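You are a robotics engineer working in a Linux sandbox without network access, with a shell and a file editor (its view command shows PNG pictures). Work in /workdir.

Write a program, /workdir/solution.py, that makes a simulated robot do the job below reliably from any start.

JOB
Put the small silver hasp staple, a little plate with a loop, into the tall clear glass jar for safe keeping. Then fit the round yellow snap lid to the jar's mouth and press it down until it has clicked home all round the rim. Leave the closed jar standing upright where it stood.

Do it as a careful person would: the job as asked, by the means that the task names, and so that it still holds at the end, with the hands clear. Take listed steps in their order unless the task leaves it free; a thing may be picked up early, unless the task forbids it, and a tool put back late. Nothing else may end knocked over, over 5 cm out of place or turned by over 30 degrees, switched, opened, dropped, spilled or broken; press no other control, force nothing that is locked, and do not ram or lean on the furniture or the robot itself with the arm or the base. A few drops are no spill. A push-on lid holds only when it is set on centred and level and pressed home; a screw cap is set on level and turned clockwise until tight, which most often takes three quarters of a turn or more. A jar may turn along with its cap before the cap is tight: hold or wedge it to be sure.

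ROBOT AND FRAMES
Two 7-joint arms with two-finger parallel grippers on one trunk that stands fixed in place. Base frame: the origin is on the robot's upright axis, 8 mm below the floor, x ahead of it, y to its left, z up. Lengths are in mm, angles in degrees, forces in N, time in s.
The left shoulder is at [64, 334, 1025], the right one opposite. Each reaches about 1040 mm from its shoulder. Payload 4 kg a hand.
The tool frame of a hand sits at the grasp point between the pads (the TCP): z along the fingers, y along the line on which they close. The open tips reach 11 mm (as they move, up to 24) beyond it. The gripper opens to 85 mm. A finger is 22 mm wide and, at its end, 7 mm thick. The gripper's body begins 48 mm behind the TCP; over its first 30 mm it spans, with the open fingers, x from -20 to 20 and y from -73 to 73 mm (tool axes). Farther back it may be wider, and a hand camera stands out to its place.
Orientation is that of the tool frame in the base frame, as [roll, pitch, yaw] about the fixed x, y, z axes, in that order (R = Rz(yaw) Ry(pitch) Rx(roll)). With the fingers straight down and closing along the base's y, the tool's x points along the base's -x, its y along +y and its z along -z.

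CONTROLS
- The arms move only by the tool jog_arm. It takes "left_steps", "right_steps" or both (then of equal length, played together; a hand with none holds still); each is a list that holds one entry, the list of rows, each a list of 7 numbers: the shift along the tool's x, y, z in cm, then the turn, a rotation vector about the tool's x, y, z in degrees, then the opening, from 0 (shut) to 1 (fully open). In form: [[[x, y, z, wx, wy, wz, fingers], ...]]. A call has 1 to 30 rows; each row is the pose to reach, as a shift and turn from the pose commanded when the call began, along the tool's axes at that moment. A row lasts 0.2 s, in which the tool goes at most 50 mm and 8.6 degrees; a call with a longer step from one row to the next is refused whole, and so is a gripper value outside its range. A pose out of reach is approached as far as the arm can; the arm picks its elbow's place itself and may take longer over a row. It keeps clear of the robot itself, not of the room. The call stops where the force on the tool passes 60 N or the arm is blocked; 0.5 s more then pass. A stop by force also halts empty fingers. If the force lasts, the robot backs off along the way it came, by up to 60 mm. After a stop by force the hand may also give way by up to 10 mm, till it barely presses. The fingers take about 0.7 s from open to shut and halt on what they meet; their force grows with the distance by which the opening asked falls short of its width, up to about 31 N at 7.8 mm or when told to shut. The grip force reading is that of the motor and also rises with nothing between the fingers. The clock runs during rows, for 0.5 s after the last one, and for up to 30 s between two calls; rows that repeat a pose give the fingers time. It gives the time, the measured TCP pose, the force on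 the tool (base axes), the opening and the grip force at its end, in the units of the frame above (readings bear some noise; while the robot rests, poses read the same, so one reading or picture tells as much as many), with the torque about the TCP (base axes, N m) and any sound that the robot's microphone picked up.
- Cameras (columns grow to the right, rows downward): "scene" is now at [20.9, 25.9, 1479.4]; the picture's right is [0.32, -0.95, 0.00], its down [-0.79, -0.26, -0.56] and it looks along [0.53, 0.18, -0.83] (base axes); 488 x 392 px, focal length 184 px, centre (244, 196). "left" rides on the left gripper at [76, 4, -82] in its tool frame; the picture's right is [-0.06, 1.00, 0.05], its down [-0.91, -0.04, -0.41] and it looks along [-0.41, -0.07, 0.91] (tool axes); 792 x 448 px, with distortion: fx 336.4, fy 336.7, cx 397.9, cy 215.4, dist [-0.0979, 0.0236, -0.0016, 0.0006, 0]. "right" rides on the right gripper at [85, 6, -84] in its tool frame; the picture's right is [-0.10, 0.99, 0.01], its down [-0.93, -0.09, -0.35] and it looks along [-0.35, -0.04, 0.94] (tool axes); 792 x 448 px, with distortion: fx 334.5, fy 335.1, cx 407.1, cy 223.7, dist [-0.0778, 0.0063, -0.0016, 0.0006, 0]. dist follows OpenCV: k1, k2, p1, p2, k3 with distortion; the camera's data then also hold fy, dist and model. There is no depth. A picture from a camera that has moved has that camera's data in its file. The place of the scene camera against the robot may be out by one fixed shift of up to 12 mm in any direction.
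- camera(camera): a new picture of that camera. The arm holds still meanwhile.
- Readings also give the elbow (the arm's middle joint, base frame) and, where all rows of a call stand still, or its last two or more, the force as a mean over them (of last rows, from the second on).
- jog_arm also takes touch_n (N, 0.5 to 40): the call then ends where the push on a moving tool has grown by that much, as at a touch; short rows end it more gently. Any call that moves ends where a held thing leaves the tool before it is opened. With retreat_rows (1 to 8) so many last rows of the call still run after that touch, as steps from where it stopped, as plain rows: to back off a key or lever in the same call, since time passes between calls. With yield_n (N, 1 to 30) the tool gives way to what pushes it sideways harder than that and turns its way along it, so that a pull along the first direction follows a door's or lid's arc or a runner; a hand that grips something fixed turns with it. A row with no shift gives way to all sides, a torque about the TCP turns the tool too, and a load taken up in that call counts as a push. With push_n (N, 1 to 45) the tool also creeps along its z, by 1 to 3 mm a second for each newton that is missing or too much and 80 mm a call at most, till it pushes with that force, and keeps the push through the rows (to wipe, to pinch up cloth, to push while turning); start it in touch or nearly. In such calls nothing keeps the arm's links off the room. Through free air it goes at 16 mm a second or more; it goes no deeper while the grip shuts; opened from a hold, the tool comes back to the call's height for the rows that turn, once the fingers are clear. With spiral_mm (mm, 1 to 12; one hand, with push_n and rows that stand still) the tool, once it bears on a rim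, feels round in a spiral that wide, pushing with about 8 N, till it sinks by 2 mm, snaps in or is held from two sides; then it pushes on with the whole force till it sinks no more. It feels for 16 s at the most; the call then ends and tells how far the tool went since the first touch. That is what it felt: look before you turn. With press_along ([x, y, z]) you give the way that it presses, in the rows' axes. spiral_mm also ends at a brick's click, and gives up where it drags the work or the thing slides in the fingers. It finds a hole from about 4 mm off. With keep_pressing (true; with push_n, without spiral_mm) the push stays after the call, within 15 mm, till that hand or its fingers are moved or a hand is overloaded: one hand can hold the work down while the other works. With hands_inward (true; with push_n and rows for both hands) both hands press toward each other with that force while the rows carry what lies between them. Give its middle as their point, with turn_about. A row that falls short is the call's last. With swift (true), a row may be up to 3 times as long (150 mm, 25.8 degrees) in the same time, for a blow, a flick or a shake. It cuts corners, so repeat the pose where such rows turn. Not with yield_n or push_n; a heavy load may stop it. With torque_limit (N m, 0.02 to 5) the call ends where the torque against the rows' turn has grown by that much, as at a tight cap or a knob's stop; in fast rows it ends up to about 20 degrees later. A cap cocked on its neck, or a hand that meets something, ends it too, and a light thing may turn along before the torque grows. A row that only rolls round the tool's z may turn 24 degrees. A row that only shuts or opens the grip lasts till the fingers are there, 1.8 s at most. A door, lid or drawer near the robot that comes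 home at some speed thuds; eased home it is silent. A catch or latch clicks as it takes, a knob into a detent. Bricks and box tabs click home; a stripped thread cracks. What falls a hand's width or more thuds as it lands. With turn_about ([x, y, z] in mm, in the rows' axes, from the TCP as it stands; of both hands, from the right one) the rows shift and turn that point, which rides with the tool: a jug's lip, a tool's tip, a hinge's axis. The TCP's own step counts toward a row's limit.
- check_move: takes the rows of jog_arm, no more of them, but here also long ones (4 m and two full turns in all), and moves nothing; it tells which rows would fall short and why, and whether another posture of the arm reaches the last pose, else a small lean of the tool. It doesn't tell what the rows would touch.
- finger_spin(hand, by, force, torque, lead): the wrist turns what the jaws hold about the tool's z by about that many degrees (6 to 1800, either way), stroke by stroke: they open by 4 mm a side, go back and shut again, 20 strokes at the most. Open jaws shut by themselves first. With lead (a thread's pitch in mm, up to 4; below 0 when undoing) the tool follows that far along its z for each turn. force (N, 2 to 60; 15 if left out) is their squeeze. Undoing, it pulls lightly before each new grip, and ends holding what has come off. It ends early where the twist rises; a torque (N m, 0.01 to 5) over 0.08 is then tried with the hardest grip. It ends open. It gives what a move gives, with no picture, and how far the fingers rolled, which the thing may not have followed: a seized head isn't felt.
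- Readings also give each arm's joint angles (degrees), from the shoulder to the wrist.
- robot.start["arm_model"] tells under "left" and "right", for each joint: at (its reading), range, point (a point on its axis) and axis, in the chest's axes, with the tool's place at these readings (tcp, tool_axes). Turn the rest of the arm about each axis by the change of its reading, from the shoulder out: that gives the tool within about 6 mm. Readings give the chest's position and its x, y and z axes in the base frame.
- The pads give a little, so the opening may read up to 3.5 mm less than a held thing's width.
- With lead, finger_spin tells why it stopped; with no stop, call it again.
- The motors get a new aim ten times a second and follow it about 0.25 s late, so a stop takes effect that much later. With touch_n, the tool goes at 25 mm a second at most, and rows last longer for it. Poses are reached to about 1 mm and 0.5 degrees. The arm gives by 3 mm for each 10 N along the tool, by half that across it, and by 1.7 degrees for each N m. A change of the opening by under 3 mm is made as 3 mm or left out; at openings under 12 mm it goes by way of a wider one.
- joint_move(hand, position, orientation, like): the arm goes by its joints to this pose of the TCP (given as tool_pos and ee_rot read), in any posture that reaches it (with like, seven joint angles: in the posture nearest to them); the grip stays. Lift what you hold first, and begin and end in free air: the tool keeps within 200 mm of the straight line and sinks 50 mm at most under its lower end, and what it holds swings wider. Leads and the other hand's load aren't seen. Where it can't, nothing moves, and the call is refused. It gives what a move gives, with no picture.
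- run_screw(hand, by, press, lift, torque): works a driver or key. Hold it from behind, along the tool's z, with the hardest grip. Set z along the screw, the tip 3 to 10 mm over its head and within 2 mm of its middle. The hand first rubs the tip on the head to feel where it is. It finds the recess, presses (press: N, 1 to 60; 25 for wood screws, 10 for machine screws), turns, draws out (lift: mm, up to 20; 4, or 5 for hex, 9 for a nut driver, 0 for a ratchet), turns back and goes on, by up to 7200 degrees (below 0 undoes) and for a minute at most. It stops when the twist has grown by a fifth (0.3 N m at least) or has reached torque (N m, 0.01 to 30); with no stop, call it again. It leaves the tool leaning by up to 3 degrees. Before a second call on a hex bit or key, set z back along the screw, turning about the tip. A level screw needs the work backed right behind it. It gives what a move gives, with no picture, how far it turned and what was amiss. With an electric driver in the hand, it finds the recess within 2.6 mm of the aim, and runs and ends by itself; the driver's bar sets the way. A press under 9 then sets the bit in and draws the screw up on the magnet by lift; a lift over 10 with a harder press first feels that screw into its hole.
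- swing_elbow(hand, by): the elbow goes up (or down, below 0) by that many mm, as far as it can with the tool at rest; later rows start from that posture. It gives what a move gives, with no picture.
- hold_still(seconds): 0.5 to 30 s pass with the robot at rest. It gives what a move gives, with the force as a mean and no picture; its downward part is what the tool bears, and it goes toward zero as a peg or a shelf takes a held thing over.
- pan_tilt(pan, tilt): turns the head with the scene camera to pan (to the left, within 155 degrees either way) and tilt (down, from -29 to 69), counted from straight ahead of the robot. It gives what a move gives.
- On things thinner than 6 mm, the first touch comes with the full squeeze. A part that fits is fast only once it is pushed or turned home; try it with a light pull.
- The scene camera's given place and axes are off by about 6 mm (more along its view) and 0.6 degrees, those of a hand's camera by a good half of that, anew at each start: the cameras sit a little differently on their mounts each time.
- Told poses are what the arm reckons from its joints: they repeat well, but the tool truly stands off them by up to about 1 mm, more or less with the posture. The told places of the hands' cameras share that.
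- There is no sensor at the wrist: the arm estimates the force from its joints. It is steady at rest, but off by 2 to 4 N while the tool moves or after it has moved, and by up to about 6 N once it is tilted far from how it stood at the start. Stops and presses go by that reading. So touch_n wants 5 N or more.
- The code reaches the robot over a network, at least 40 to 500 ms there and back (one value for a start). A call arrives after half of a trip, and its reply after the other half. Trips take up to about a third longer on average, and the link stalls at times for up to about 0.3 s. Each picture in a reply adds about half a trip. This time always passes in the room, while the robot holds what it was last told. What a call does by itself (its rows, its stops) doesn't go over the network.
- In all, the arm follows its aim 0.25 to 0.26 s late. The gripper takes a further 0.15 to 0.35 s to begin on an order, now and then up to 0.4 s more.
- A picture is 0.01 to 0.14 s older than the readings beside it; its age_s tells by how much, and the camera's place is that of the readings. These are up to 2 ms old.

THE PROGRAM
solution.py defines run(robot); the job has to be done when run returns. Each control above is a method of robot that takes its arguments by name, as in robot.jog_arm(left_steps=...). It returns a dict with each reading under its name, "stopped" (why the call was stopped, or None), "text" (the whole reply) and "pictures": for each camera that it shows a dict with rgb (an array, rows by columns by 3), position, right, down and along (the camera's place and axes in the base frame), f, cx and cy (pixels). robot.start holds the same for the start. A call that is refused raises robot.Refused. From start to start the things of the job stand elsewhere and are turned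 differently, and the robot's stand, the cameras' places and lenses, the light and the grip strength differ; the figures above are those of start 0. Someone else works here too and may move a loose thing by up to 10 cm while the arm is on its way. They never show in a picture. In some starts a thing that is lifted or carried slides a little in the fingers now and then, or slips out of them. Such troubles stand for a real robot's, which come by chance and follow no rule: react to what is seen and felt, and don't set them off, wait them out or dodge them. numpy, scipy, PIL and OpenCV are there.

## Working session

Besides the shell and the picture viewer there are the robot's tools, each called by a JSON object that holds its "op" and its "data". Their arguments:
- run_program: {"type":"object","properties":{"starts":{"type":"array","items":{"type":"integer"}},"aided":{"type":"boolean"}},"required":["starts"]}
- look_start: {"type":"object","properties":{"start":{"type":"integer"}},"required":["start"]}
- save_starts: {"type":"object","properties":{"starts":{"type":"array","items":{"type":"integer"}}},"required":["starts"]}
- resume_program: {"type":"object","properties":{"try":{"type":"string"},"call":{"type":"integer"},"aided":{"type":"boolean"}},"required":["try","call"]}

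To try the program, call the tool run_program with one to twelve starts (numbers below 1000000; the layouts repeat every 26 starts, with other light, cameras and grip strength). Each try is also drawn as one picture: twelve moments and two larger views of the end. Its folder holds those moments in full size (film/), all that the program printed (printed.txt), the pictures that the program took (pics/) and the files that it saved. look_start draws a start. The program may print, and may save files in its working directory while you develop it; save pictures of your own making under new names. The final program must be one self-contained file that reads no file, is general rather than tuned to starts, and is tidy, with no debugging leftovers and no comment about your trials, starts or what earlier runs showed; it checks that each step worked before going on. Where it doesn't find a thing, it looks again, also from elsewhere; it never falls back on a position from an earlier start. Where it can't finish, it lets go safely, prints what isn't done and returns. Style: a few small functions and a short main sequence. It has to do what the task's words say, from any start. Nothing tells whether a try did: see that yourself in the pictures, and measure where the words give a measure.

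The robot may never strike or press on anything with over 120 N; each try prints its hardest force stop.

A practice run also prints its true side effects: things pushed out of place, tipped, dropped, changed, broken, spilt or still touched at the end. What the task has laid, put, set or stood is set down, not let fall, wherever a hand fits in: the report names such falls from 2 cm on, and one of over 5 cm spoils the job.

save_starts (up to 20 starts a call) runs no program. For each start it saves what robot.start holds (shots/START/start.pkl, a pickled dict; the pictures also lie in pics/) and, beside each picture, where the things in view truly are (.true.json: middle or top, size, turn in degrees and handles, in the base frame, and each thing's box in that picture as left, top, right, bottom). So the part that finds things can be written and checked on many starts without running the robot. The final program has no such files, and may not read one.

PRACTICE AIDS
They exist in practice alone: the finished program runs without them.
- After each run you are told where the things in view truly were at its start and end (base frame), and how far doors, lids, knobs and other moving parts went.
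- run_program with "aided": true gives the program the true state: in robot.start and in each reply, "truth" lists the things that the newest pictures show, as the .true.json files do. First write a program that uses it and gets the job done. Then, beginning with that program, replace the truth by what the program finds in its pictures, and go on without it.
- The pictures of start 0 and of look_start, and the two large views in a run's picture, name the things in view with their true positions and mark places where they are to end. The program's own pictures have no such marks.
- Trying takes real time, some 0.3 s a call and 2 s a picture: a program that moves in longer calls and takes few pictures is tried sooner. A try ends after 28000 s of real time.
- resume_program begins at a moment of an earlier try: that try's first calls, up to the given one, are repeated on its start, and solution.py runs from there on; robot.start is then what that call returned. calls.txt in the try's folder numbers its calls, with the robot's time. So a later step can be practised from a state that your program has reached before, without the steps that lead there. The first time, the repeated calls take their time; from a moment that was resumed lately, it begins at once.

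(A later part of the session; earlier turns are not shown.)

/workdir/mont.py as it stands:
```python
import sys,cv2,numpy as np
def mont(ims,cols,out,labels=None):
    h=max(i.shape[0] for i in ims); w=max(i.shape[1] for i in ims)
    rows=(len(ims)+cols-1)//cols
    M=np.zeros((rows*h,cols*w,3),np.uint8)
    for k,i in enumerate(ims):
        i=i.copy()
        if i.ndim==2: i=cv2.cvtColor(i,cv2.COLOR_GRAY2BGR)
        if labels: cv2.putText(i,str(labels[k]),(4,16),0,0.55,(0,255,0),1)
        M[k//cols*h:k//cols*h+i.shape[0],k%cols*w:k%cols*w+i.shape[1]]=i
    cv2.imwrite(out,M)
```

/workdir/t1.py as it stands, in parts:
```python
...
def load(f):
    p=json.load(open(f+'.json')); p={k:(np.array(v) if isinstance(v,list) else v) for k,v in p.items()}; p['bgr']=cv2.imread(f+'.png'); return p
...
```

```bash
cd /workdir; cat > v_core.py <<'E'
import cv2
import numpy as np
from scipy import ndimage
from scipy.optimize import least_squares
from scipy.spatial.transform import Rotation

HANDS = ("left", "right")
SIDE = {"left": 1, "right": -1}
UP = np.array([0.0, 0.0, 1.0])
WORK_MIDDLE, WORK_HALF = np.array([720.0, 0.0, 0.0]), (270, 560)


def unit(heading):
    angle = np.radians(heading)
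    return np.stack([np.cos(angle), np.sin(angle), 0 * angle], -1)


def tip_reach(opening):
    return np.sqrt(57.5 ** 2 - (opening / 2 - 5.5) ** 2) - 33


def blur(image, sigma):
    return cv2.GaussianBlur(image, (0, 0), sigma)


def grid(middle, half, step):
    x, y = (np.arange(-(h // step), h // step + 1) * step for h in np.broadcast_to(half, 2))
    return middle + np.stack(np.broadcast_arrays(x[:, None], y, 0.0), -1)


class View:
    def __init__(self, hand, picture, tool, opening, mount):
        self.hand, self.picture, self.mount = hand, picture, mount
        self.colour = np.log(picture["rgb"].astype(np.float32) + 12)
        self.grey = self.colour.mean(2)
        self.free = np.zeros(self.grey.shape, np.float32)
        self.free[3:-3, 3:-3] = 1
        half, tip = opening / 2, tip_reach(opening)
        outline = [(14, half - 4, tip + 4), (14, half + 15, tip + 4), (14, half - 4, tip - 45),
                   (24, half + 38, tip - 45), (24, 76, -50), (24, 0, -50)]
        for side in (-1, 1):
            finger = np.array([(x * face, y * side, z) for x, y, z in outline for face in (-1, 1)])
            pixels = self.project(tool[0] + finger @ tool[1].T)
            cv2.fillConvexPoly(self.free, cv2.convexHull(pixels.astype(np.int32)), 0)

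    def place(self):
        told = np.array([self.picture[name] for name in ("right", "down", "along")])
        turn = Rotation.from_rotvec(self.mount[3:], degrees=True).as_matrix()
        return self.picture["position"] + self.mount[:3] @ told, turn @ told

    def project(self, points):
        eye, axes = self.place()
        x, y, z = np.moveaxis((points - eye) @ axes.T, -1, 0)
        x, y = x / np.maximum(z, 1), y / np.maximum(z, 1)
        lens = self.picture
        k1, k2, p1, p2, k3 = lens["dist"]
        r2 = np.minimum(x * x + y * y, 4)
        gain = 1 + r2 * (k1 + r2 * (k2 + r2 * k3)) + np.clip(2 * (p1 * y + p2 * x), -0.1, 0.1)
        return np.stack([lens["f"] * (x * gain + p2 * r2) + lens["cx"] + PIX,
                         lens["fy"] * (y * gain + p1 * r2) + lens["cy"] + PIX], -1)

    def sample(self, image, points):
        pixels = self.project(points).astype(np.float32)
        return (cv2.remap(image, pixels, None, cv2.INTER_LINEAR, borderMode=cv2.BORDER_REPLICATE),
                cv2.remap(self.free, pixels, None, cv2.INTER_NEAREST))

PIX = -0.5

def texture(view, points, sigma=0.7):
    flat, seen = view.sample(blur(view.grey, sigma), points)
    detail = blur(flat, 0.8) - blur(flat, 4)
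    return detail / np.sqrt(blur(detail ** 2, 3) + 1e-5) * seen, seen


def rough_bench_height(views):
    def agreement(height):
        maps = np.array([texture(v, grid(WORK_MIDDLE + height * UP, WORK_HALF, 5), 2)[0] for v in views])
        return (maps.sum(0) ** 2).sum() - (maps ** 2).sum()
    return max(np.arange(680.0, 900, 4), key=agreement)


def match_patches(views, height, step=1.5, half=13, reach=9):
    points = grid(WORK_MIDDLE + height * UP, WORK_HALF, step)
    maps, seen = zip(*(texture(v, points) for v in views))
    eyes = np.array([v.place()[0] for v in views])
    wide, pairs = half + reach, []
    for row in range(wide, len(points) - wide, 20):
        for col in range(wide, points.shape[1] - wide, 20):
            window = np.s_[row - wide:row + wide + 1, col - wide:col + wide + 1]
            order = [k for k in np.argsort(np.linalg.norm(eyes - points[row, col], axis=1)) if seen[k][window].all()]
            for n, a in enumerate(order[:2]):
                for b in order[n + 1:]:
                    fit = cv2.matchTemplate(maps[b][window], maps[a][window][reach:-reach, reach:-reach], cv2.TM_CCOEFF_NORMED)
                    i, j = np.unravel_index(fit.argmax(), fit.shape)
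                    if fit[i, j] > 0.6 and 0 < min(i, j) and max(i, j) < 2 * reach:
                        shift = [i + vertex(*fit[i - 1:i + 2, j]) - reach, j + vertex(*fit[i, j - 1:j + 2]) - reach, 0]
                        pairs.append((a, b, points[row, col], points[row, col] + step * np.array(shift)))
    return pairs


def vertex(before, peak, after):
    return 0.5 * (before - after) / (before - 2 * peak + after - 1e-9)


def calibrate(views, mounts, height):
    pairs = match_patches(views, height)
    which = np.array([p[:2] for p in pairs])
    places = lambda: [np.array(part)[which] for part in zip(*(v.place() for v in views))]
    eyes, axes = places()
    rays = np.einsum("npij,npj->npi", axes, np.array([p[2:] for p in pairs]) - eyes)
    spread = np.tile([3, 3, 3, 0.4, 0.4, 0.4], 2)

    def misfit(values):
        mounts["left"][:], mounts["right"][:] = values[:6], values[6:12]
        eyes, axes = places()
        ways = np.einsum("npij,npi->npj", axes, rays)
        hits = eyes + ways * (values[12] - eyes[..., 2:]) / ways[..., 2:]
        return np.r_[(hits[:, 0, :2] - hits[:, 1, :2]).ravel() / 0.5, values[:12] / spread]

    result = least_squares(misfit, np.r_[mounts["left"], mounts["right"], height], loss="soft_l1")
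    result = least_squares(misfit, result.x, loss="cauchy")
    r = misfit(result.x)
    calibrate.info = (len(pairs), np.median(np.abs(r)) * .5)
    return result.x[12]
E
cat > data.py <<'E'
import pickle,glob,time,sys
import numpy as np
np.set_printoptions(precision=2,suppress=True,linewidth=200)
def raw(s):
    f=[f for f in sorted(glob.glob(f'runs/01[234]_start{s}/views.pkl'))][-1]
    pics=pickle.load(open(f,'rb')); T={}
    for p in pics:
        for t in p['truth'] or []: T[t['name']]=t
    j=T['glass storage jar']; l=T['lid']; st=T['hasp staple']
    z0=np.mean([j['foot_top_z'][0],l['centre'][2]-12.65,l['foot_top_z'][1]-25.3,st['centre'][2]-10.7,st['foot_top_z'][1]-21.4])
    return pics,dict(z=z0,J=np.r_[j['centre'][:2],z0],L=np.r_[l['centre'][:2],z0],S=np.r_[st['centre'][:2],z0],yaw=st['yaw'],all=T)
E
cat > t2.py <<'E'
from data import *
import v_core
from v_core import *
for s in range(0,8):
  for v_core.PIX in (0,-.5):
    pics,T=raw(s); M={h:np.zeros(6) for h in HANDS}; t0=time.time()
    V=[View(p['cam'],p,p['tool'],p['opening'],M[p['cam']]) for p in pics]
    z=z1=rough_bench_height(V[:6]); t1=time.time()
    z=calibrate(V[:6],M,z); z=z2=calibrate(V[:6],M,z); m6={h:M[h].copy() for h in HANDS}
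    z=calibrate(V,M,z)
    print(s,np.array([z1,z2,z])-T['z'],np.array(calibrate.info),m6['left'],M['left'],round(t1-t0,1),round(time.time()-t1,1))
E
python3 t2.py
```

```text
0 [ 4.41 -0.65  0.35] [4381.      0.44] [-2.38 -2.64  4.69  0.09 -0.22  0.12] [-1.76 -4.26  3.98  0.21 -0.18  0.27] 0.8 3.3
0 [ 4.41 -0.92  0.06] [4365.      0.43] [-2.57 -2.71  4.85  0.03 -0.17  0.13] [-2.01 -4.29  4.31  0.15 -0.13  0.28] 0.8 3.1
1 [ 5.61 -1.55 -0.08] [3647.      0.47] [-0.66  0.36  4.    0.14 -0.5  -0.09] [ 0.49  0.31  0.8   0.14 -0.37  0.12] 0.7 2.9
1 [ 1.61 -1.92 -0.28] [3636.      0.48] [-0.97  0.14  4.25  0.1  -0.45 -0.07] [ 0.19  0.28  0.97  0.08 -0.32  0.14] 0.7 2.9
2 [-0.59  1.98  1.43] [3022.      0.43] [ 1.26 -1.14 -3.2   0.18 -0.   -0.51] [ 1.58  0.98 -3.06  0.08  0.02 -0.42] 0.7 2.4
2 [-0.59  1.85  1.25] [3012.      0.43] [ 1.14 -1.26 -3.28  0.13  0.06 -0.49] [ 1.46  0.99 -3.    0.01  0.07 -0.41] 0.7 2.5
3 [ 0.61 -8.6  -0.32] [3843.      0.53] [-1.07  5.84  8.99  0.2   0.04 -0.1 ] [-0.56  1.86  1.    0.19  0.17  0.1 ] 0.7 2.9
3 [ 0.61 -8.86 -0.49] [3841.      0.53] [-1.18  5.75  9.19  0.15  0.1  -0.08] [-0.77  1.82  1.14  0.13  0.22  0.12] 0.7 2.8
4 [ 6.41  1.13 -0.35] [4240.      0.43] [1.86 1.22 2.94 0.5  0.23 0.02] [ 1.25  1.49  4.5   0.52  0.16 -0.08] 0.7 3.0
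4 [ 2.41  0.81 -0.49] [4232.      0.43] [1.7  1.05 3.   0.45 0.3  0.04] [ 0.89  1.35  4.69  0.45  0.2  -0.06] 0.7 2.9
5 [3.21 2.87 0.7 ] [3177.      0.51] [ 0.3  -1.69  0.57 -0.06  0.38 -0.06] [ 1.09 -0.3   2.07 -0.05  0.45 -0.03] 0.7 2.7
5 [3.21 2.65 0.48] [3176.      0.51] [ 0.13 -1.73  0.52 -0.13  0.45 -0.05] [ 0.87 -0.33  2.2  -0.12  0.5  -0.02] 0.7 2.6
6 [-2.19 -5.11 -2.41] [3620.      0.49] [ 2.43  2.33  6.59 -0.22  0.05 -0.08] [ 2.57  0.24  4.6  -0.2   0.08 -0.1 ] 0.7 2.5
6 [-2.19 -5.57 -2.58] [3610.      0.49] [ 2.32  2.25  6.99 -0.26  0.1  -0.06] [ 2.32  0.16  4.82 -0.25  0.12 -0.09] 0.7 2.5
7 [-2.39 -0.56 -0.21] [3376.      0.45] [ 1.83 -0.11 -3.01  0.57 -0.23  0.33] [ 1.62 -0.74 -4.09  0.66 -0.22  0.32] 0.7 2.7
7 [-2.39 -0.79 -0.45] [3359.      0.45] [ 1.6  -0.32 -2.87  0.53 -0.18  0.35] [ 1.36 -0.86 -3.81  0.61 -0.17  0.35] 0.7 2.7
```

```bash
cd /workdir; python3 - <<'E'
s=open('v_core.py').read()
s=s.replace("self.hand, self.picture, self.mount = hand, picture, mount","self.hand, self.picture, self.mount, self.nudge = hand, picture, mount, np.zeros(3)")
s=s.replace('self.mount[:3] @ told, turn','self.mount[:3] @ told + self.nudge, turn')
s=s[:s.index('def calibrate')]+'''def calibrate(views, mounts, height, doubt):
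    pairs = match_patches(views, height)
    which = np.array([p[:2] for p in pairs])
    places = lambda: [np.array(part)[which] for part in zip(*(v.place() for v in views))]
    eyes, axes = places()
    rays = np.einsum("npij,npj->npi", axes, np.array([p[2:] for p in pairs]) - eyes)
    rise = np.zeros(1)
    unknowns = [rise, *mounts.values(), *(v.nudge for v in views)]
    spread = np.r_[doubt, [2.5, 2.5, 3.5, 0.3, 0.3, 0.3] * 2, [0.4] * 3 * len(views)]

    def misfit(values):
        for unknown, part in zip(unknowns, np.split(values, np.cumsum([len(u) for u in unknowns]))):
            unknown[:] = part
        eyes, axes = places()
        ways = np.einsum("npij,npi->npj", axes, rays)
        hits = eyes + ways * (height + rise - eyes[..., 2:]) / ways[..., 2:]
        gaps = (hits[:, 0, :2] - hits[:, 1, :2]) / 0.5
        size = (gaps ** 2).sum(1, keepdims=True) + 1e-9
        return np.r_[(gaps * np.sqrt(np.log1p(size) / size)).ravel(), values / spread]

    r = misfit(least_squares(misfit, np.concatenate(unknowns), x_scale=spread, ftol=1e-4, max_nfev=40).x)
    calibrate.info = (len(pairs), np.median(np.abs(r)) * .5)
    return height + rise[0]
'''
open('v_core.py','w').write(s)
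E
cat > t2.py <<'E'
from data import *
from v_core import *
out={}
for s in range(26):
    pics,T=raw(s); M={h:np.zeros(6) for h in HANDS}; t0=time.time()
    V=[View(p['cam'],p,p['tool'],p['opening'],M[p['cam']]) for p in pics]
    z=z1=rough_bench_height(V[:6]); t1=time.time()
    z=calibrate(V[:6],M,z,30); z=z2=calibrate(V[:6],M,z,30); c6=(z,{h:M[h].copy() for h in HANDS},[v.nudge.copy() for v in V])
    z3=calibrate(V,M,z,30)
    z=calibrate(V,M,T['z'],.4)
    out[s]=[c6,(z,M,[v.nudge for v in V])]
    print(s,np.array([z1,z2,z3,z])-T['z'],np.array(calibrate.info),np.std([v.nudge for v in V],0),round(time.time()-t1,1))
pickle.dump(out,open('cal.pkl','wb'))
E
OMP_NUM_THREADS=1 python3 t2.py
cat >> data.py <<'E'
def load(s,stage,View):
    pics,T=raw(s); z,M,N=pickle.load(open('cal.pkl','rb'))[s][stage]
    V=[View(p['cam'],p,p['tool'],p['opening'],M[p['cam']]) for p in pics]
    for v,n in zip(V,N): v.nudge=n
    return V,z,T
E
cat > t3.py <<'E'
from data import *
from v_core import *
from mont import mont
prof={k:[] for k in('survey','jar','jartop')}; ims=[]
rs=np.arange(40,57,1.)
for s in range(26):
    V,z,T=load(s,1,View)
    for v in V:
        e=v.place()[0]; d=T['J']-e; D=np.hypot(*d[:2]); 
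        if D>62 and v.picture['tag'] in prof:
            a=np.degrees(np.arctan2(d[1],d[0]))
            for sg in (-1,1):
                P=T['J']+rs[:,None]*unit(a+sg*(90+np.degrees(np.arcsin(50/D))))+np.arange(15,160,3)[:,None,None]*UP
                g,ok=v.sample(v.grey,P); ok=ok.all(1)
                if ok.sum()>20: g=g[ok]; prof[v.picture['tag']].append(np.median(g-g[:,-2:].mean(1,keepdims=True),0))
    for k in (0,2,4,5,10):
        v=V[k]; c,ok=v.sample(v.picture['rgb'],grid(T['S']+2*UP,32,.8)); ims.append((c*ok[...,None]).astype(np.uint8)[::-1,::-1,::-1])
print(rs)
for k,p in prof.items(): print(k,len(p)); print(np.round(100*np.percentile(p,[10,50,90],axis=0)).astype(int))
mont(ims,15,'tmp/a.png',[k//5 if k%5==0 else '' for k in range(len(ims))])
E
python3 t3.py
```

```text
0 [ 4.41 -1.87 -0.86 -0.11] [4368.     0.2] [0.3  0.21 0.31] 4.8
1 [ 1.61 -2.07 -0.11 -0.01] [3634.      0.18] [0.41 0.34 0.72] 4.2
2 [-0.59  1.32  1.12  0.24] [3014.      0.18] [0.37 0.38 0.2 ] 3.6
3 [ 0.61 -4.49 -1.92 -0.39] [3815.     0.2] [0.41 0.62 0.43] 4.4
4 [ 2.41 -0.1  -0.3  -0.06] [4239.     0.2] [0.27 0.26 0.36] 4.5
5 [ 3.21 -0.34  0.55  0.1 ] [3172.      0.23] [0.33 0.36 0.71] 4.1
6 [-2.19 -3.08 -1.9  -0.39] [3611.      0.17] [0.46 0.3  0.31] 4.1
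7 [-2.39 -2.39 -1.   -0.19] [3379.      0.24] [0.28 0.23 0.16] 4.4
8 [4.41 1.1  1.6  0.34] [4414.      0.22] [0.4  0.6  0.51] 4.8
9 [-7.79 -2.06 -0.32 -0.06] [3278.      0.22] [0.23 0.26 0.28] 4.2
10 [-1.99 -0.96 -0.33 -0.06] [3847.      0.17] [0.25 0.21 0.34] 4.3
11 [1.21 1.76 0.87 0.18] [4047.      0.21] [0.13 0.24 0.21] 4.4
12 [-6.99 -1.76  0.14  0.02] [3520.      0.18] [0.24 0.31 0.13] 4.3
13 [ 4.01 -0.38 -0.01 -0.01] [3276.      0.21] [0.5 0.7 0.9] 4.0
14 [ 0.61 -0.67 -0.22 -0.04] [4107.      0.18] [0.17 0.23 0.2 ] 4.7
15 [-3.99 -2.11 -0.01 -0.  ] [3260.      0.19] [0.69 1.01 0.64] 4.0
16 [-0.59  0.56 -0.46 -0.09] [3722.      0.21] [0.26 0.32 0.25] 4.8
17 [ 1.01 -1.95 -0.36 -0.07] [3538.      0.19] [0.21 0.26 0.37] 4.5
18 [-5.59 -1.41 -0.14 -0.02] [3252.      0.19] [0.47 0.3  0.33] 4.0
19 [ 0.61 -2.41 -0.71 -0.13] [3746.      0.24] [0.29 0.3  0.58] 5.1
20 [-4.39 -1.38 -0.55 -0.11] [4350.      0.23] [0.5  0.63 0.44] 5.1
21 [ 1.21 -2.03 -0.53 -0.12] [4178.     0.2] [0.37 0.26 0.49] 5.2
22 [2.61 0.94 0.97 0.21] [3060.      0.24] [0.35 0.44 0.41] 4.2
23 [-0.59  0.73  0.72  0.14] [4338.     0.2] [0.33 0.29 0.74] 5.1
24 [-0.99 -2.81 -1.07 -0.22] [3425.      0.22] [0.33 0.35 0.67] 4.8
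25 [-5.39 -1.5  -0.16 -0.01] [4267.      0.19] [0.56 0.54 0.35] 4.9
[40. 41. 42. 43. 44. 45. 46. 47. 48. 49. 50. 51. 52. 53. 54. 55. 56.]
survey 281
[[-31 -32 -35 -39 -44 -47 -46 -41 -36 -32 -22  -9  -2  -1  -1   0   0]
 [-16 -19 -22 -26 -30 -34 -33 -29 -25 -21 -12  -3   0   0   0   0   0]
 [ -8 -10 -12 -15 -19 -22 -21 -17 -16 -13  -3   1   2   1   1   0   0]]
jar 104
[[-30 -34 -39 -42 -45 -46 -46 -40 -34 -33 -26  -9  -1  -1  -1   0   0]
 [-21 -25 -28 -31 -33 -33 -31 -26 -23 -23 -13  -1   0   0   0   0   0]
 [-11 -14 -16 -19 -21 -20 -17 -13 -11 -14  -2   2   2   1   1   0   0]]
jartop 100
[[-20 -22 -25 -27 -29 -34 -42 -44 -37 -36 -29 -11  -4  -3  -2  -1   0]
 [ -9 -10 -12 -14 -15 -20 -27 -25 -24 -25 -12  -2  -1  -1   0   0   0]
 [  1   1   1   1   1   2  -6  -2  -7  -8  -2   2   2   1   1   0   1]]
```

View /workdir/tmp/a.png

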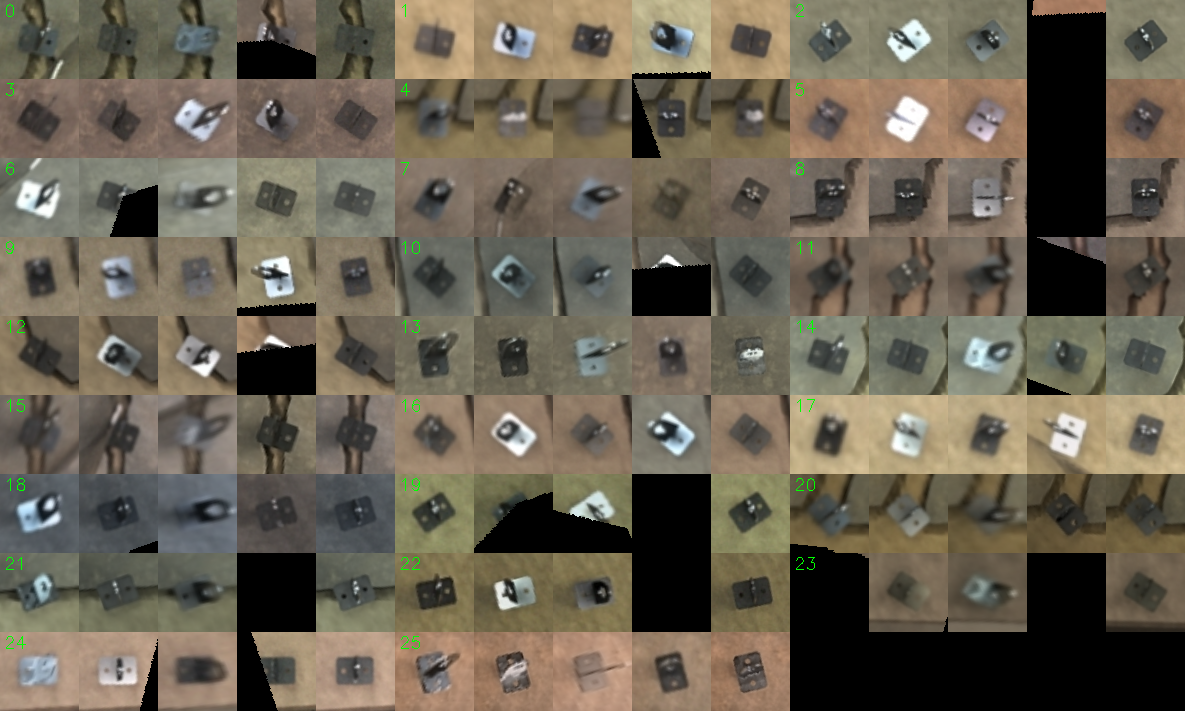

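```bash
cd /workdir; cat > v_find.py <<'E'
from v_core import *

JAR_RADIUS, JAR_HEIGHT = 50.0, 164.0
LID_RADIUS, LID_HEIGHT, PLUG_HEIGHT = 49.5, 25.0, 9.5
BRIGHT, BLUE = np.float32([1, 1, 1]) / 3, np.float32([-0.6, -0.4, 1])


def bearing(way):
    return np.degrees(np.arctan2(way[..., 1], way[..., 0]))


def span(way):
    return np.hypot(way[..., 0], way[..., 1])


def jar_evidence(view, feet, band, radius=JAR_RADIUS):
    """How much darker the glass is than its background along both upright outlines."""
    way = view.place()[0] - feet
    swing = np.degrees(np.arccos(radius / np.maximum(span(way), radius)))
    axis = feet[:, None] + np.linspace(14, JAR_HEIGHT - 6, int(50 / band))[:, None] * UP
    total = weight = 0
    for side in (-1, 1):
        out = unit(bearing(way) + side * swing)[:, None]
        outer, seen = view.sample(view.grey, axis + (radius + band) * out)
        inner, also = view.sample(view.grey, axis + (radius - band) * out)
        seen = seen * also * (span(way) > radius + 15)[:, None]
        total += (np.clip(outer - inner, -0.2, 0.2) / 0.2 * seen).mean(1) / 2
        weight += seen.mean(1) / 2
    return total, weight


def lid_evidence(view, feet, band):
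    """How much yellower and brighter the lid is than what shows just beyond its edge."""
    out = unit(np.arange(0, 360, 5 * band))
    near = np.einsum("ni,ki->nk", view.place()[0] - feet, out) > LID_RADIUS
    axis = feet[:, None] + np.where(near, PLUG_HEIGHT, LID_HEIGHT - 1)[..., None] * UP
    yellow = view.colour @ (0.5 * BRIGHT - BLUE)
    outer, seen = view.sample(yellow, axis + (LID_RADIUS + band) * out)
    inner, also = view.sample(yellow, axis + (LID_RADIUS - band) * out)
    seen = seen * also
    return (np.tanh((inner - outer) / 0.25) * seen).mean(1), seen.mean(1)


def judge(views, evidence, spots, *more):
    parts = np.array_split(spots, len(spots) // 8000 + 1)
    total, weight = np.concatenate([np.sum([evidence(v, part, *more) for v in views], 0) for part in parts], 1)
    return total / (weight + 0.15 * len(views))


def find_round(views, evidence, middle, half):
    for step, band in ((5, 4), (1.5, 2), (0.3, 1)):
        spots = grid(middle, half, step).reshape(-1, 3)
        scores = judge(views, evidence, spots, band)
        middle, half = spots[scores.argmax()], 1.5 * step
        if band == 4: find_round.info = [scores.max(), scores[span(spots - middle) > 25].max()]
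        else: find_round.info.append(scores.max())
    return middle, scores.max()
E
cat > t4.py <<'E'
from data import *
from v_find import *
E=[]
for s in range(26):
    V,z,T=load(s,0,View); t0=time.time()
    J,_=find_round(V[:6],jar_evidence,WORK_MIDDLE+z*UP,WORK_HALF); a=np.array(find_round.info)
    L,_=find_round(V[:6],lid_evidence,WORK_MIDDLE+z*UP,WORK_HALF); b=np.array(find_round.info)
    V,z,T=load(s,1,View); J[2]=z
    J2,_=find_round(V[6:10],jar_evidence,J,120); c=np.array(find_round.info)
    J3,_=find_round(V[8:10],jar_evidence,J,120); d=np.array(find_round.info)
    E.append([(x-T['J'])[:2] for x in (J,J2,J3)]+[(L-T['L'])[:2]])
    print(s,'J',E[-1][0].round(1),a,'L',E[-1][3].round(1),b,'J2',E[-1][1].round(1),c[:2],E[-1][2].round(1),d[:2],round(time.time()-t0))
print(np.mean(E,0).ravel(),np.std(E,0).ravel())
E
python3 t4.py
```

```text
0 J [0.6 0.9] [0.63 0.3  0.67 0.66] L [-0.7  0.4] [0.75 0.17 0.69 0.53] J2 [-100.9   -9.1] [0.52 0.44] [-95.   15.6] [0.64 0.63] 1
1 J [-1.1  0.4] [0.76 0.39 0.76 0.73] L [-1.1  0.8] [0.69 0.22 0.61 0.46] J2 [-1.1  0.1] [0.77 0.34] [-0.5  0.1] [0.74 0.57] 1
2 J [-0.4 -0.6] [0.69 0.47 0.7  0.7 ] L [-0.3  0.3] [0.75 0.2  0.67 0.5 ] J2 [-0.7 -0.3] [0.64 0.36] [-0.4 -0.3] [0.53 0.39] 1
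3 J [-0.8 -0.3] [0.66 0.41 0.72 0.71] L [-0.4 -0.4] [0.66 0.18 0.59 0.46] J2 [-1.1 -0.3] [0.72 0.37] [-0.8 -0.3] [0.71 0.61] 1
4 J [0.1 0.5] [0.72 0.22 0.7  0.6 ] L [1.1 0. ] [0.69 0.19 0.62 0.49] J2 [-0.2  0.2] [0.74 0.27] [-0.2 -0.1] [0.68 0.38] 1
5 J [0.9 0.8] [0.78 0.26 0.76 0.67] L [-0.3  1.8] [0.6  0.2  0.54 0.39] J2 [0.  1.1] [0.69 0.29] [0.4 1.1] [0.74 0.36] 1
6 J [-0.3  1.1] [0.75 0.37 0.71 0.69] L [ 0.1 -0.4] [0.64 0.24 0.6  0.44] J2 [0.  1.1] [0.73 0.4 ] [0.3 1.1] [0.72 0.49] 1
7 J [-0.3  0.1] [0.67 0.38 0.55 0.43] L [-0.6  0.6] [0.78 0.21 0.65 0.44] J2 [-0.3 -0.2] [0.44 0.31] [-98.   -0.8] [0.68 0.53] 1
8 J [0.4 0.9] [0.82 0.25 0.78 0.7 ] L [0.1 0.5] [0.71 0.25 0.65 0.47] J2 [-0.2  0. ] [0.75 0.37] [0.4 0. ] [0.66 0.44] 1
9 J [ 0.1 -0.5] [0.68 0.39 0.7  0.62] L [0.9 0.3] [0.8  0.22 0.71 0.53] J2 [-0.2 -0.2] [0.7  0.26] [ 0.1 -0.2] [0.68 0.37] 1
10 J [-0.9  0.4] [0.79 0.28 0.77 0.76] L [-0.8  0.9] [0.75 0.27 0.68 0.54] J2 [-0.6  0.4] [0.77 0.36] [-0.6 -0.2] [0.77 0.41] 1
11 J [0.5 0.2] [0.54 0.29 0.54 0.47] L [1.9 0.5] [0.66 0.21 0.59 0.44] J2 [-98.7   2.8] [0.52 0.52] [-85.4  60.5] [0.62 0.57] 1
12 J [-0.2  0.3] [0.77 0.42 0.76 0.71] L [0.2 0.7] [0.72 0.17 0.63 0.46] J2 [0.1 0. ] [0.66 0.31] [-22.5 110.9] [0.49 0.48] 1
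13 J [-1.6  0.2] [0.59 0.32 0.57 0.6 ] L [-2.2  0.4] [0.71 0.17 0.65 0.49] J2 [-0.4 -0.4] [0.34 0.29] [-96.9  13.6] [0.51 0.44] 1
14 J [0.2 1.3] [0.79 0.28 0.78 0.71] L [1.5 1.3] [0.54 0.3  0.47 0.34] J2 [0.2 1. ] [0.76 0.32] [0.2 0.7] [0.76 0.33] 1
15 J [ 0.6 -0.8] [0.64 0.44 0.7  0.64] L [-0.1  0.4] [0.72 0.16 0.65 0.49] J2 [ 0.  -1.7] [0.75 0.43] [ 0.  -1.1] [0.72 0.55] 1
16 J [ 0.5 -0.3] [0.76 0.36 0.77 0.66] L [ 0.2 -0.1] [0.76 0.25 0.69 0.51] J2 [ 0.2 -1.2] [0.68 0.33] [ 0.5 -1.5] [0.52 0.43] 1
17 J [ 1.2 -0.5] [0.77 0.35 0.76 0.71] L [0.1 0.6] [0.6  0.23 0.51 0.36] J2 [ 0.6 -0.2] [0.61 0.44] [-99.7  -2.8] [0.61 0.47] 1
18 J [0.6 0.6] [0.69 0.33 0.69 0.61] L [2.  0.2] [0.73 0.21 0.69 0.54] J2 [0.  0.6] [0.6  0.33] [0.3 0.6] [0.56 0.39] 1
19 J [-0.1 -0.4] [0.71 0.25 0.71 0.65] L [1.2 0.4] [0.64 0.28 0.58 0.41] J2 [ 0.2 -0.4] [0.67 0.31] [ 0.5 -0.4] [0.56 0.44] 1
20 J [-0.2  0.8] [0.72 0.3  0.7  0.65] L [1.7 1.3] [0.65 0.21 0.57 0.42] J2 [-0.5  0.2] [0.57 0.34] [-4.9 -6.8] [0.51 0.39] 1
21 J [-0.2  1.1] [0.64 0.24 0.63 0.61] L [2.  0.4] [0.8  0.25 0.73 0.58] J2 [-0.2  1.4] [0.65 0.29] [0.1 1.4] [0.59 0.37] 1
22 J [-0.6 -0.4] [0.78 0.28 0.69 0.6 ] L [-0.1 -0.4] [0.62 0.21 0.55 0.4 ] J2 [-0.6 -0.4] [0.67 0.35] [-0.6 -0.1] [0.62 0.42] 1
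23 J [ 0.8 -0.2] [0.67 0.34 0.67 0.63] L [1.5 1. ] [0.74 0.21 0.67 0.55] J2 [0.2 0.1] [0.63 0.52] [-97.5  -4.3] [0.68 0.59] 1
24 J [0.4 0.2] [0.83 0.37 0.83 0.77] L [2.5 1.3] [0.69 0.21 0.58 0.42] J2 [ 0.4 -0.1] [0.75 0.35] [ 0.4 -0.1] [0.71 0.37] 1
25 J [-0.9  0.5] [0.56 0.28 0.58 0.6 ] L [-0.4  0.5] [0.53 0.26 0.47 0.34] J2 [-1.4 -0.1] [0.4  0.36] [ -6.5 -97.5] [0.55 0.47] 1
[ -0.03   0.24  -7.89  -0.22 -23.32   3.43   0.38   0.51] [ 0.67  0.59 26.54  1.97 39.8  31.42  1.13  0.53]
```

```bash
cd /workdir; cat > t5.py <<'E'
from data import *
from v_find import *
from mont import mont
def salience(views,points):
    stack,seen=[],[]
    for v in views:
        flat,ok=v.sample(v.colour,points)
        f=np.dstack([flat@BRIGHT,flat@BLUE])
        small=cv2.resize(f,None,fx=1/3,fy=1/3,interpolation=cv2.INTER_AREA)
        back=cv2.resize(ndimage.median_filter(small,(11,11,1)),f.shape[1::-1])
        stack.append(f-back); seen.append(cv2.erode(ok,np.ones((15,15))))
    stack,seen=np.array(stack),np.array(seen)[...,None]
    n=seen.sum(0)
    mean=(stack*seen).sum(0)/(n+1e-6)
    dev=(np.abs(stack-mean)*seen).sum(0)/(n+.5)
    return mean[...,1]*n[...,0]/(n[...,0]+1),dev[...,0],n[...,0]
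if __name__=='__main__':
  ims=[]
  for s in (0,3,8,11,15,18,21,23):
    V,z,T=load(s,0,View)
    P=grid(WORK_MIDDLE+(z+2)*UP,WORK_HALF,2)
    b,d,n=salience(V[:6],P)
    im=np.clip(np.dstack([b*1200,d*600,d*600]),0,255).astype(np.uint8)
    i,j=((T['S']-P[0,0])[:2]/2).astype(int); cv2.circle(im,(j,i),22,(0,0,255),1)
    ims.append(im[::-1,::-1])
  mont(ims,3,'tmp/a.png')
E
python3 t5.py
```

```text
(no output)
```

View /workdir/tmp/a.png

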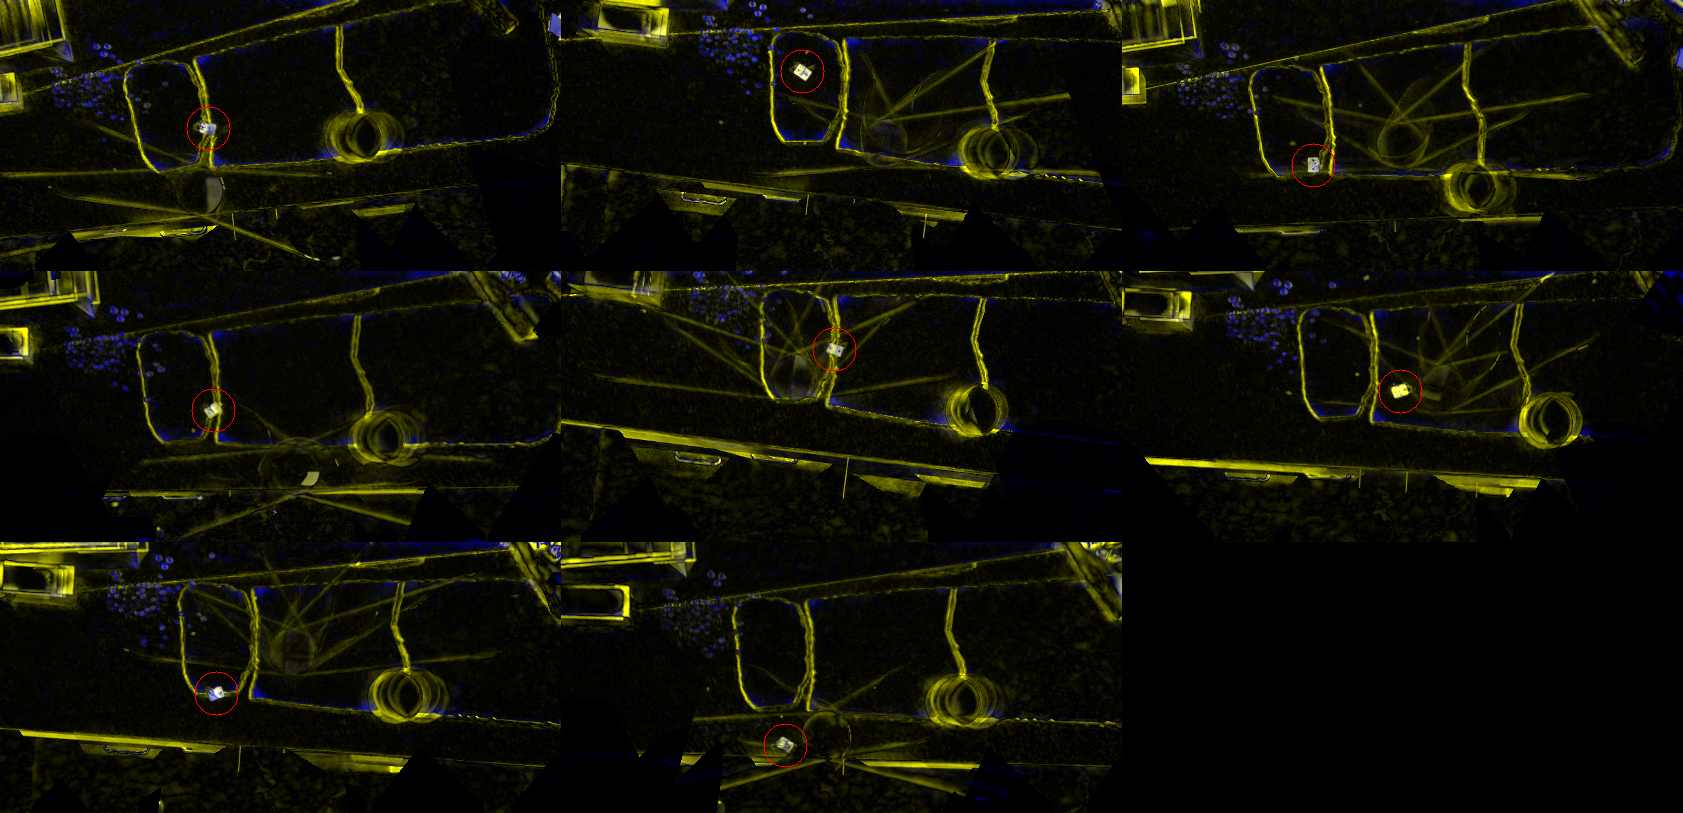

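```bash
cd /workdir; cat > v_staple.py <<'E'
from v_find import *
from collections import namedtuple
Staple = namedtuple("Staple", "score foot yaw lie")
# The plate's half width along the jaws, its other half width, its slope and the height of its middle.
STAPLE_LIES = ((15, 11, 0, 1.5), (11, 15, 53, 13), (15, 11, 80, 11))


def metal_glints(views, middle, half, count=4):
    """Small spots that are bluer than their surroundings and change their shine from view to view."""
    points = grid(middle + 3 * UP, np.add(half, 20), 2)
    details, seen = [], []
    for view in views:
        flat, free = view.sample(view.colour @ np.c_[BRIGHT, BLUE], points)
        coarse = ndimage.median_filter(blur(flat, 1)[1::3, 1::3], (11, 11, 1))
        details.append(flat - cv2.resize(coarse, flat.shape[1::-1]))
        seen.append(cv2.erode(free, np.ones((9, 9)))[..., None])
    details, seen = np.array(details), np.array(seen)
    mean = (details * seen).sum(0) / (seen.sum(0) + 1e-6)
    change = (abs(details - mean) * seen).sum(0) / (seen.sum(0) + 0.5)
    metal = np.sqrt(np.clip(mean[..., 1], 0, 0.2) * np.minimum(change[..., 0] + 0.2 * abs(mean[..., 0]), 0.3))
    blob = blur(metal, 3) - 1.5 * blur(metal, 12)
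    peaks = blob == ndimage.maximum_filter(blob, 21)
    order = np.argsort(-blob[peaks])[:count]
    metal_glints.info = blob[peaks][order]
    return points[peaks][order] - 3 * UP


def plate_evidence(view, poses, lie, band):
    """How clearly all four edges of the staple's plate show, for poses given as x, y, z, yaw."""
    across, along, slope, height = lie
    first = unit(poses[:, 3])
    second = unit(poses[:, 3] + 90) * np.cos(np.radians(slope)) + UP * np.sin(np.radians(slope))
    image = view.colour @ np.c_[BRIGHT / 0.15, BLUE / 0.08]
    scores, seen = [], 1
    for out, reach, way, length in ((first, across, second, along), (second, along, first, across)):
        line = (poses[:, :3] + height * UP)[:, None] + np.linspace(3 - length, length - 3, 8)[:, None] * way[:, None]
        for side in (-1, 1):
            outer, free = view.sample(image, line + side * (reach + band) * out[:, None])
            step = view.sample(image, line + side * (reach - band) * out[:, None])[0] - outer
            halves = np.tanh(step).reshape(-1, 2, 4, 2).mean(2)
            scores.append((abs(halves[..., 0]) + halves[..., 1]) / 2)
            seen = seen * free.mean(1)
    return np.sort(np.hstack(scores), 1)[:, :6].mean(1) * seen, seen


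def fit_plate(views, foot, lie):
    yaws, half = np.arange(0, 360 if lie[2] else 180, 12), 10
    for step, band in ((2, 2.5), (0.7, 1.5)):
        poses = np.array([[*spot, yaw] for spot in grid(foot, half, step).reshape(-1, 3) for yaw in yaws])
        scores = judge(views, plate_evidence, poses, lie, band)
        best = poses[scores.argmax()]
        foot, yaws, half = best[:3], best[3] + np.arange(-9, 10, 3), 2.2
    return Staple(scores.max(), foot, best[3], lie)
E
cat > t6.py <<'E'
from data import *
from v_staple import *
for s in range(26):
    V,z,T=load(s,0,View); t0=time.time()
    G=metal_glints(V[:6],WORK_MIDDLE+z*UP,WORK_HALF); g=metal_glints.info
    F=[[fit_plate(V[:6],p,l) for l in STAPLE_LIES] for p in G]
    b=F[0][0]
    n=fit_plate(V[10:11],b.foot,b.lie)
    rnd=max(fit_plate(V[10:11],b.foot+45*unit(a),b.lie).score for a in range(0,360,45))
    print(s,(g[:2]*100).round(),(b.foot-T['S'])[:2].round(1),round((b.yaw-T['yaw']+90)%180-90),np.array([f.score for f in F[0]]),'others',np.max([[f.score for f in r] for r in F[1:]],0),'near',round(n.score,2),(n.foot-T['S'])[:2].round(1),round(rnd,2),round(time.time()-t0))
E
python3 t6.py
```

```text
0 [13. 11.] [0. 1.] -3 [0.55 0.27 0.21] others [0.36 0.27 0.36] near 0.55 [0.  2.4] 0.21 2
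1 [16.  8.] [ 0.4 -0.3] 0 [0.69 0.41 0.3 ] others [0.4  0.22 0.22] near 0.85 [-1.  -0.3] 0.11 1
2 [15. 11.] [ 0.  -0.7] 4 [0.65 0.28 0.27] others [0.36 0.28 0.31] near 0.83 [0.7 0. ] 0.12 1
3 [13.  8.] [-1.3 -0.7] 1 [0.61 0.29 0.25] others [0.28 0.2  0.23] near 0.71 [-2.  -0.7] 0.21 1
4 [14.  9.] [1.  0.3] 4 [0.63 0.32 0.28] others [0.26 0.23 0.24] near 0.62 [ 0.3 -0.3] 0.3 1
5 [15. 12.] [1.7 0.7] -2 [0.62 0.3  0.28] others [0.45 0.27 0.3 ] near 0.76 [0.4 1.3] 0.2 1
6 [10.  9.] [-1.   0.7] 3 [0.48 0.23 0.18] others [0.32 0.33 0.35] near 0.64 [-1.   1.4] 0.17 1
7 [13. 12.] [  57.  -679.3] 61 [0.43 0.33 0.41] others [0.5  0.36 0.44] near 0.0 [  44.9 -691.4] 0.0 1
8 [12. 11.] [0.3 0. ] -2 [0.55 0.22 0.24] others [0.34 0.29 0.32] near 0.67 [0.3 0.7] 0.3 1
9 [15. 12.] [-0.4 -1.7] 1 [0.63 0.32 0.28] others [0.3  0.29 0.32] near 0.82 [-0.4 -1. ] 0.18 1
10 [9. 9.] [  92.7 -861.1] 5 [0.37 0.27 0.27] others [0.46 0.26 0.26] near 0.0 [  80.6 -873.2] 0.0 1
11 [12. 11.] [1.4 0.4] 11 [0.5  0.27 0.23] others [0.23 0.28 0.27] near 0.55 [ 0.8 -0.3] 0.21 1
12 [15. 11.] [-0.7 -1.7] 2 [0.61 0.38 0.26] others [0.45 0.36 0.39] near 0.75 [ 0. -1.] 0.19 1
13 [14.  7.] [-1.3 -0.3] 3 [0.59 0.29 0.21] others [0.39 0.22 0.19] near 0.59 [2.  0.3] 0.17 1
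14 [13. 10.] [0. 1.] 1 [0.61 0.34 0.26] others [0.42 0.24 0.26] near 0.77 [0.  0.3] 0.21 1
15 [12. 10.] [ 0.  -1.4] -4 [0.49 0.25 0.23] others [0.38 0.3  0.25] near 0.56 [ 2.  -1.5] 0.31 1
16 [15. 10.] [2.7 0.3] -3 [0.58 0.37 0.25] others [0.34 0.29 0.34] near 0.77 [1.4 1. ] 0.2 1
17 [15.  7.] [ 1.  -1.7] 0 [0.62 0.3  0.35] others [0.43 0.25 0.22] near 0.82 [ 0.3 -1. ] 0.2 1
18 [10.  7.] [1. 1.] 1 [0.45 0.26 0.2 ] others [0.24 0.25 0.28] near 0.66 [-1. -1.] 0.19 1
19 [15. 12.] [ 2.4 -0.7] 2 [0.57 0.31 0.25] others [0.4  0.32 0.38] near 0.78 [ 0.4 -0.1] 0.16 1
20 [15.  8.] [0.7 0.7] 1 [0.63 0.33 0.27] others [0.59 0.25 0.25] near 0.68 [-1.3 -0.7] 0.19 1
21 [14.  8.] [0.  0.3] -1 [0.6  0.3  0.25] others [0.27 0.21 0.26] near 0.73 [-1.4  0.9] 0.24 1
22 [15.  8.] [-0.3 -1. ] 4 [0.62 0.34 0.27] others [0.4  0.23 0.24] near 0.84 [ 1. -1.] 0.16 1
23 [11.  7.] [ 2.  -0.3] 0 [0.44 0.2  0.17] others [0.25 0.2  0.26] near 0.61 [0.7 0.4] 0.23 1
24 [16.  9.] [2. 0.] 2 [0.69 0.39 0.27] others [0.26 0.26 0.27] near 0.82 [ 0.  -0.7] 0.16 1
25 [14.  9.] [-0.7  1. ] 1 [0.55 0.27 0.22] others [0.36 0.26 0.24] near 0.8 [-1.4  0.3] 0.22 1
```

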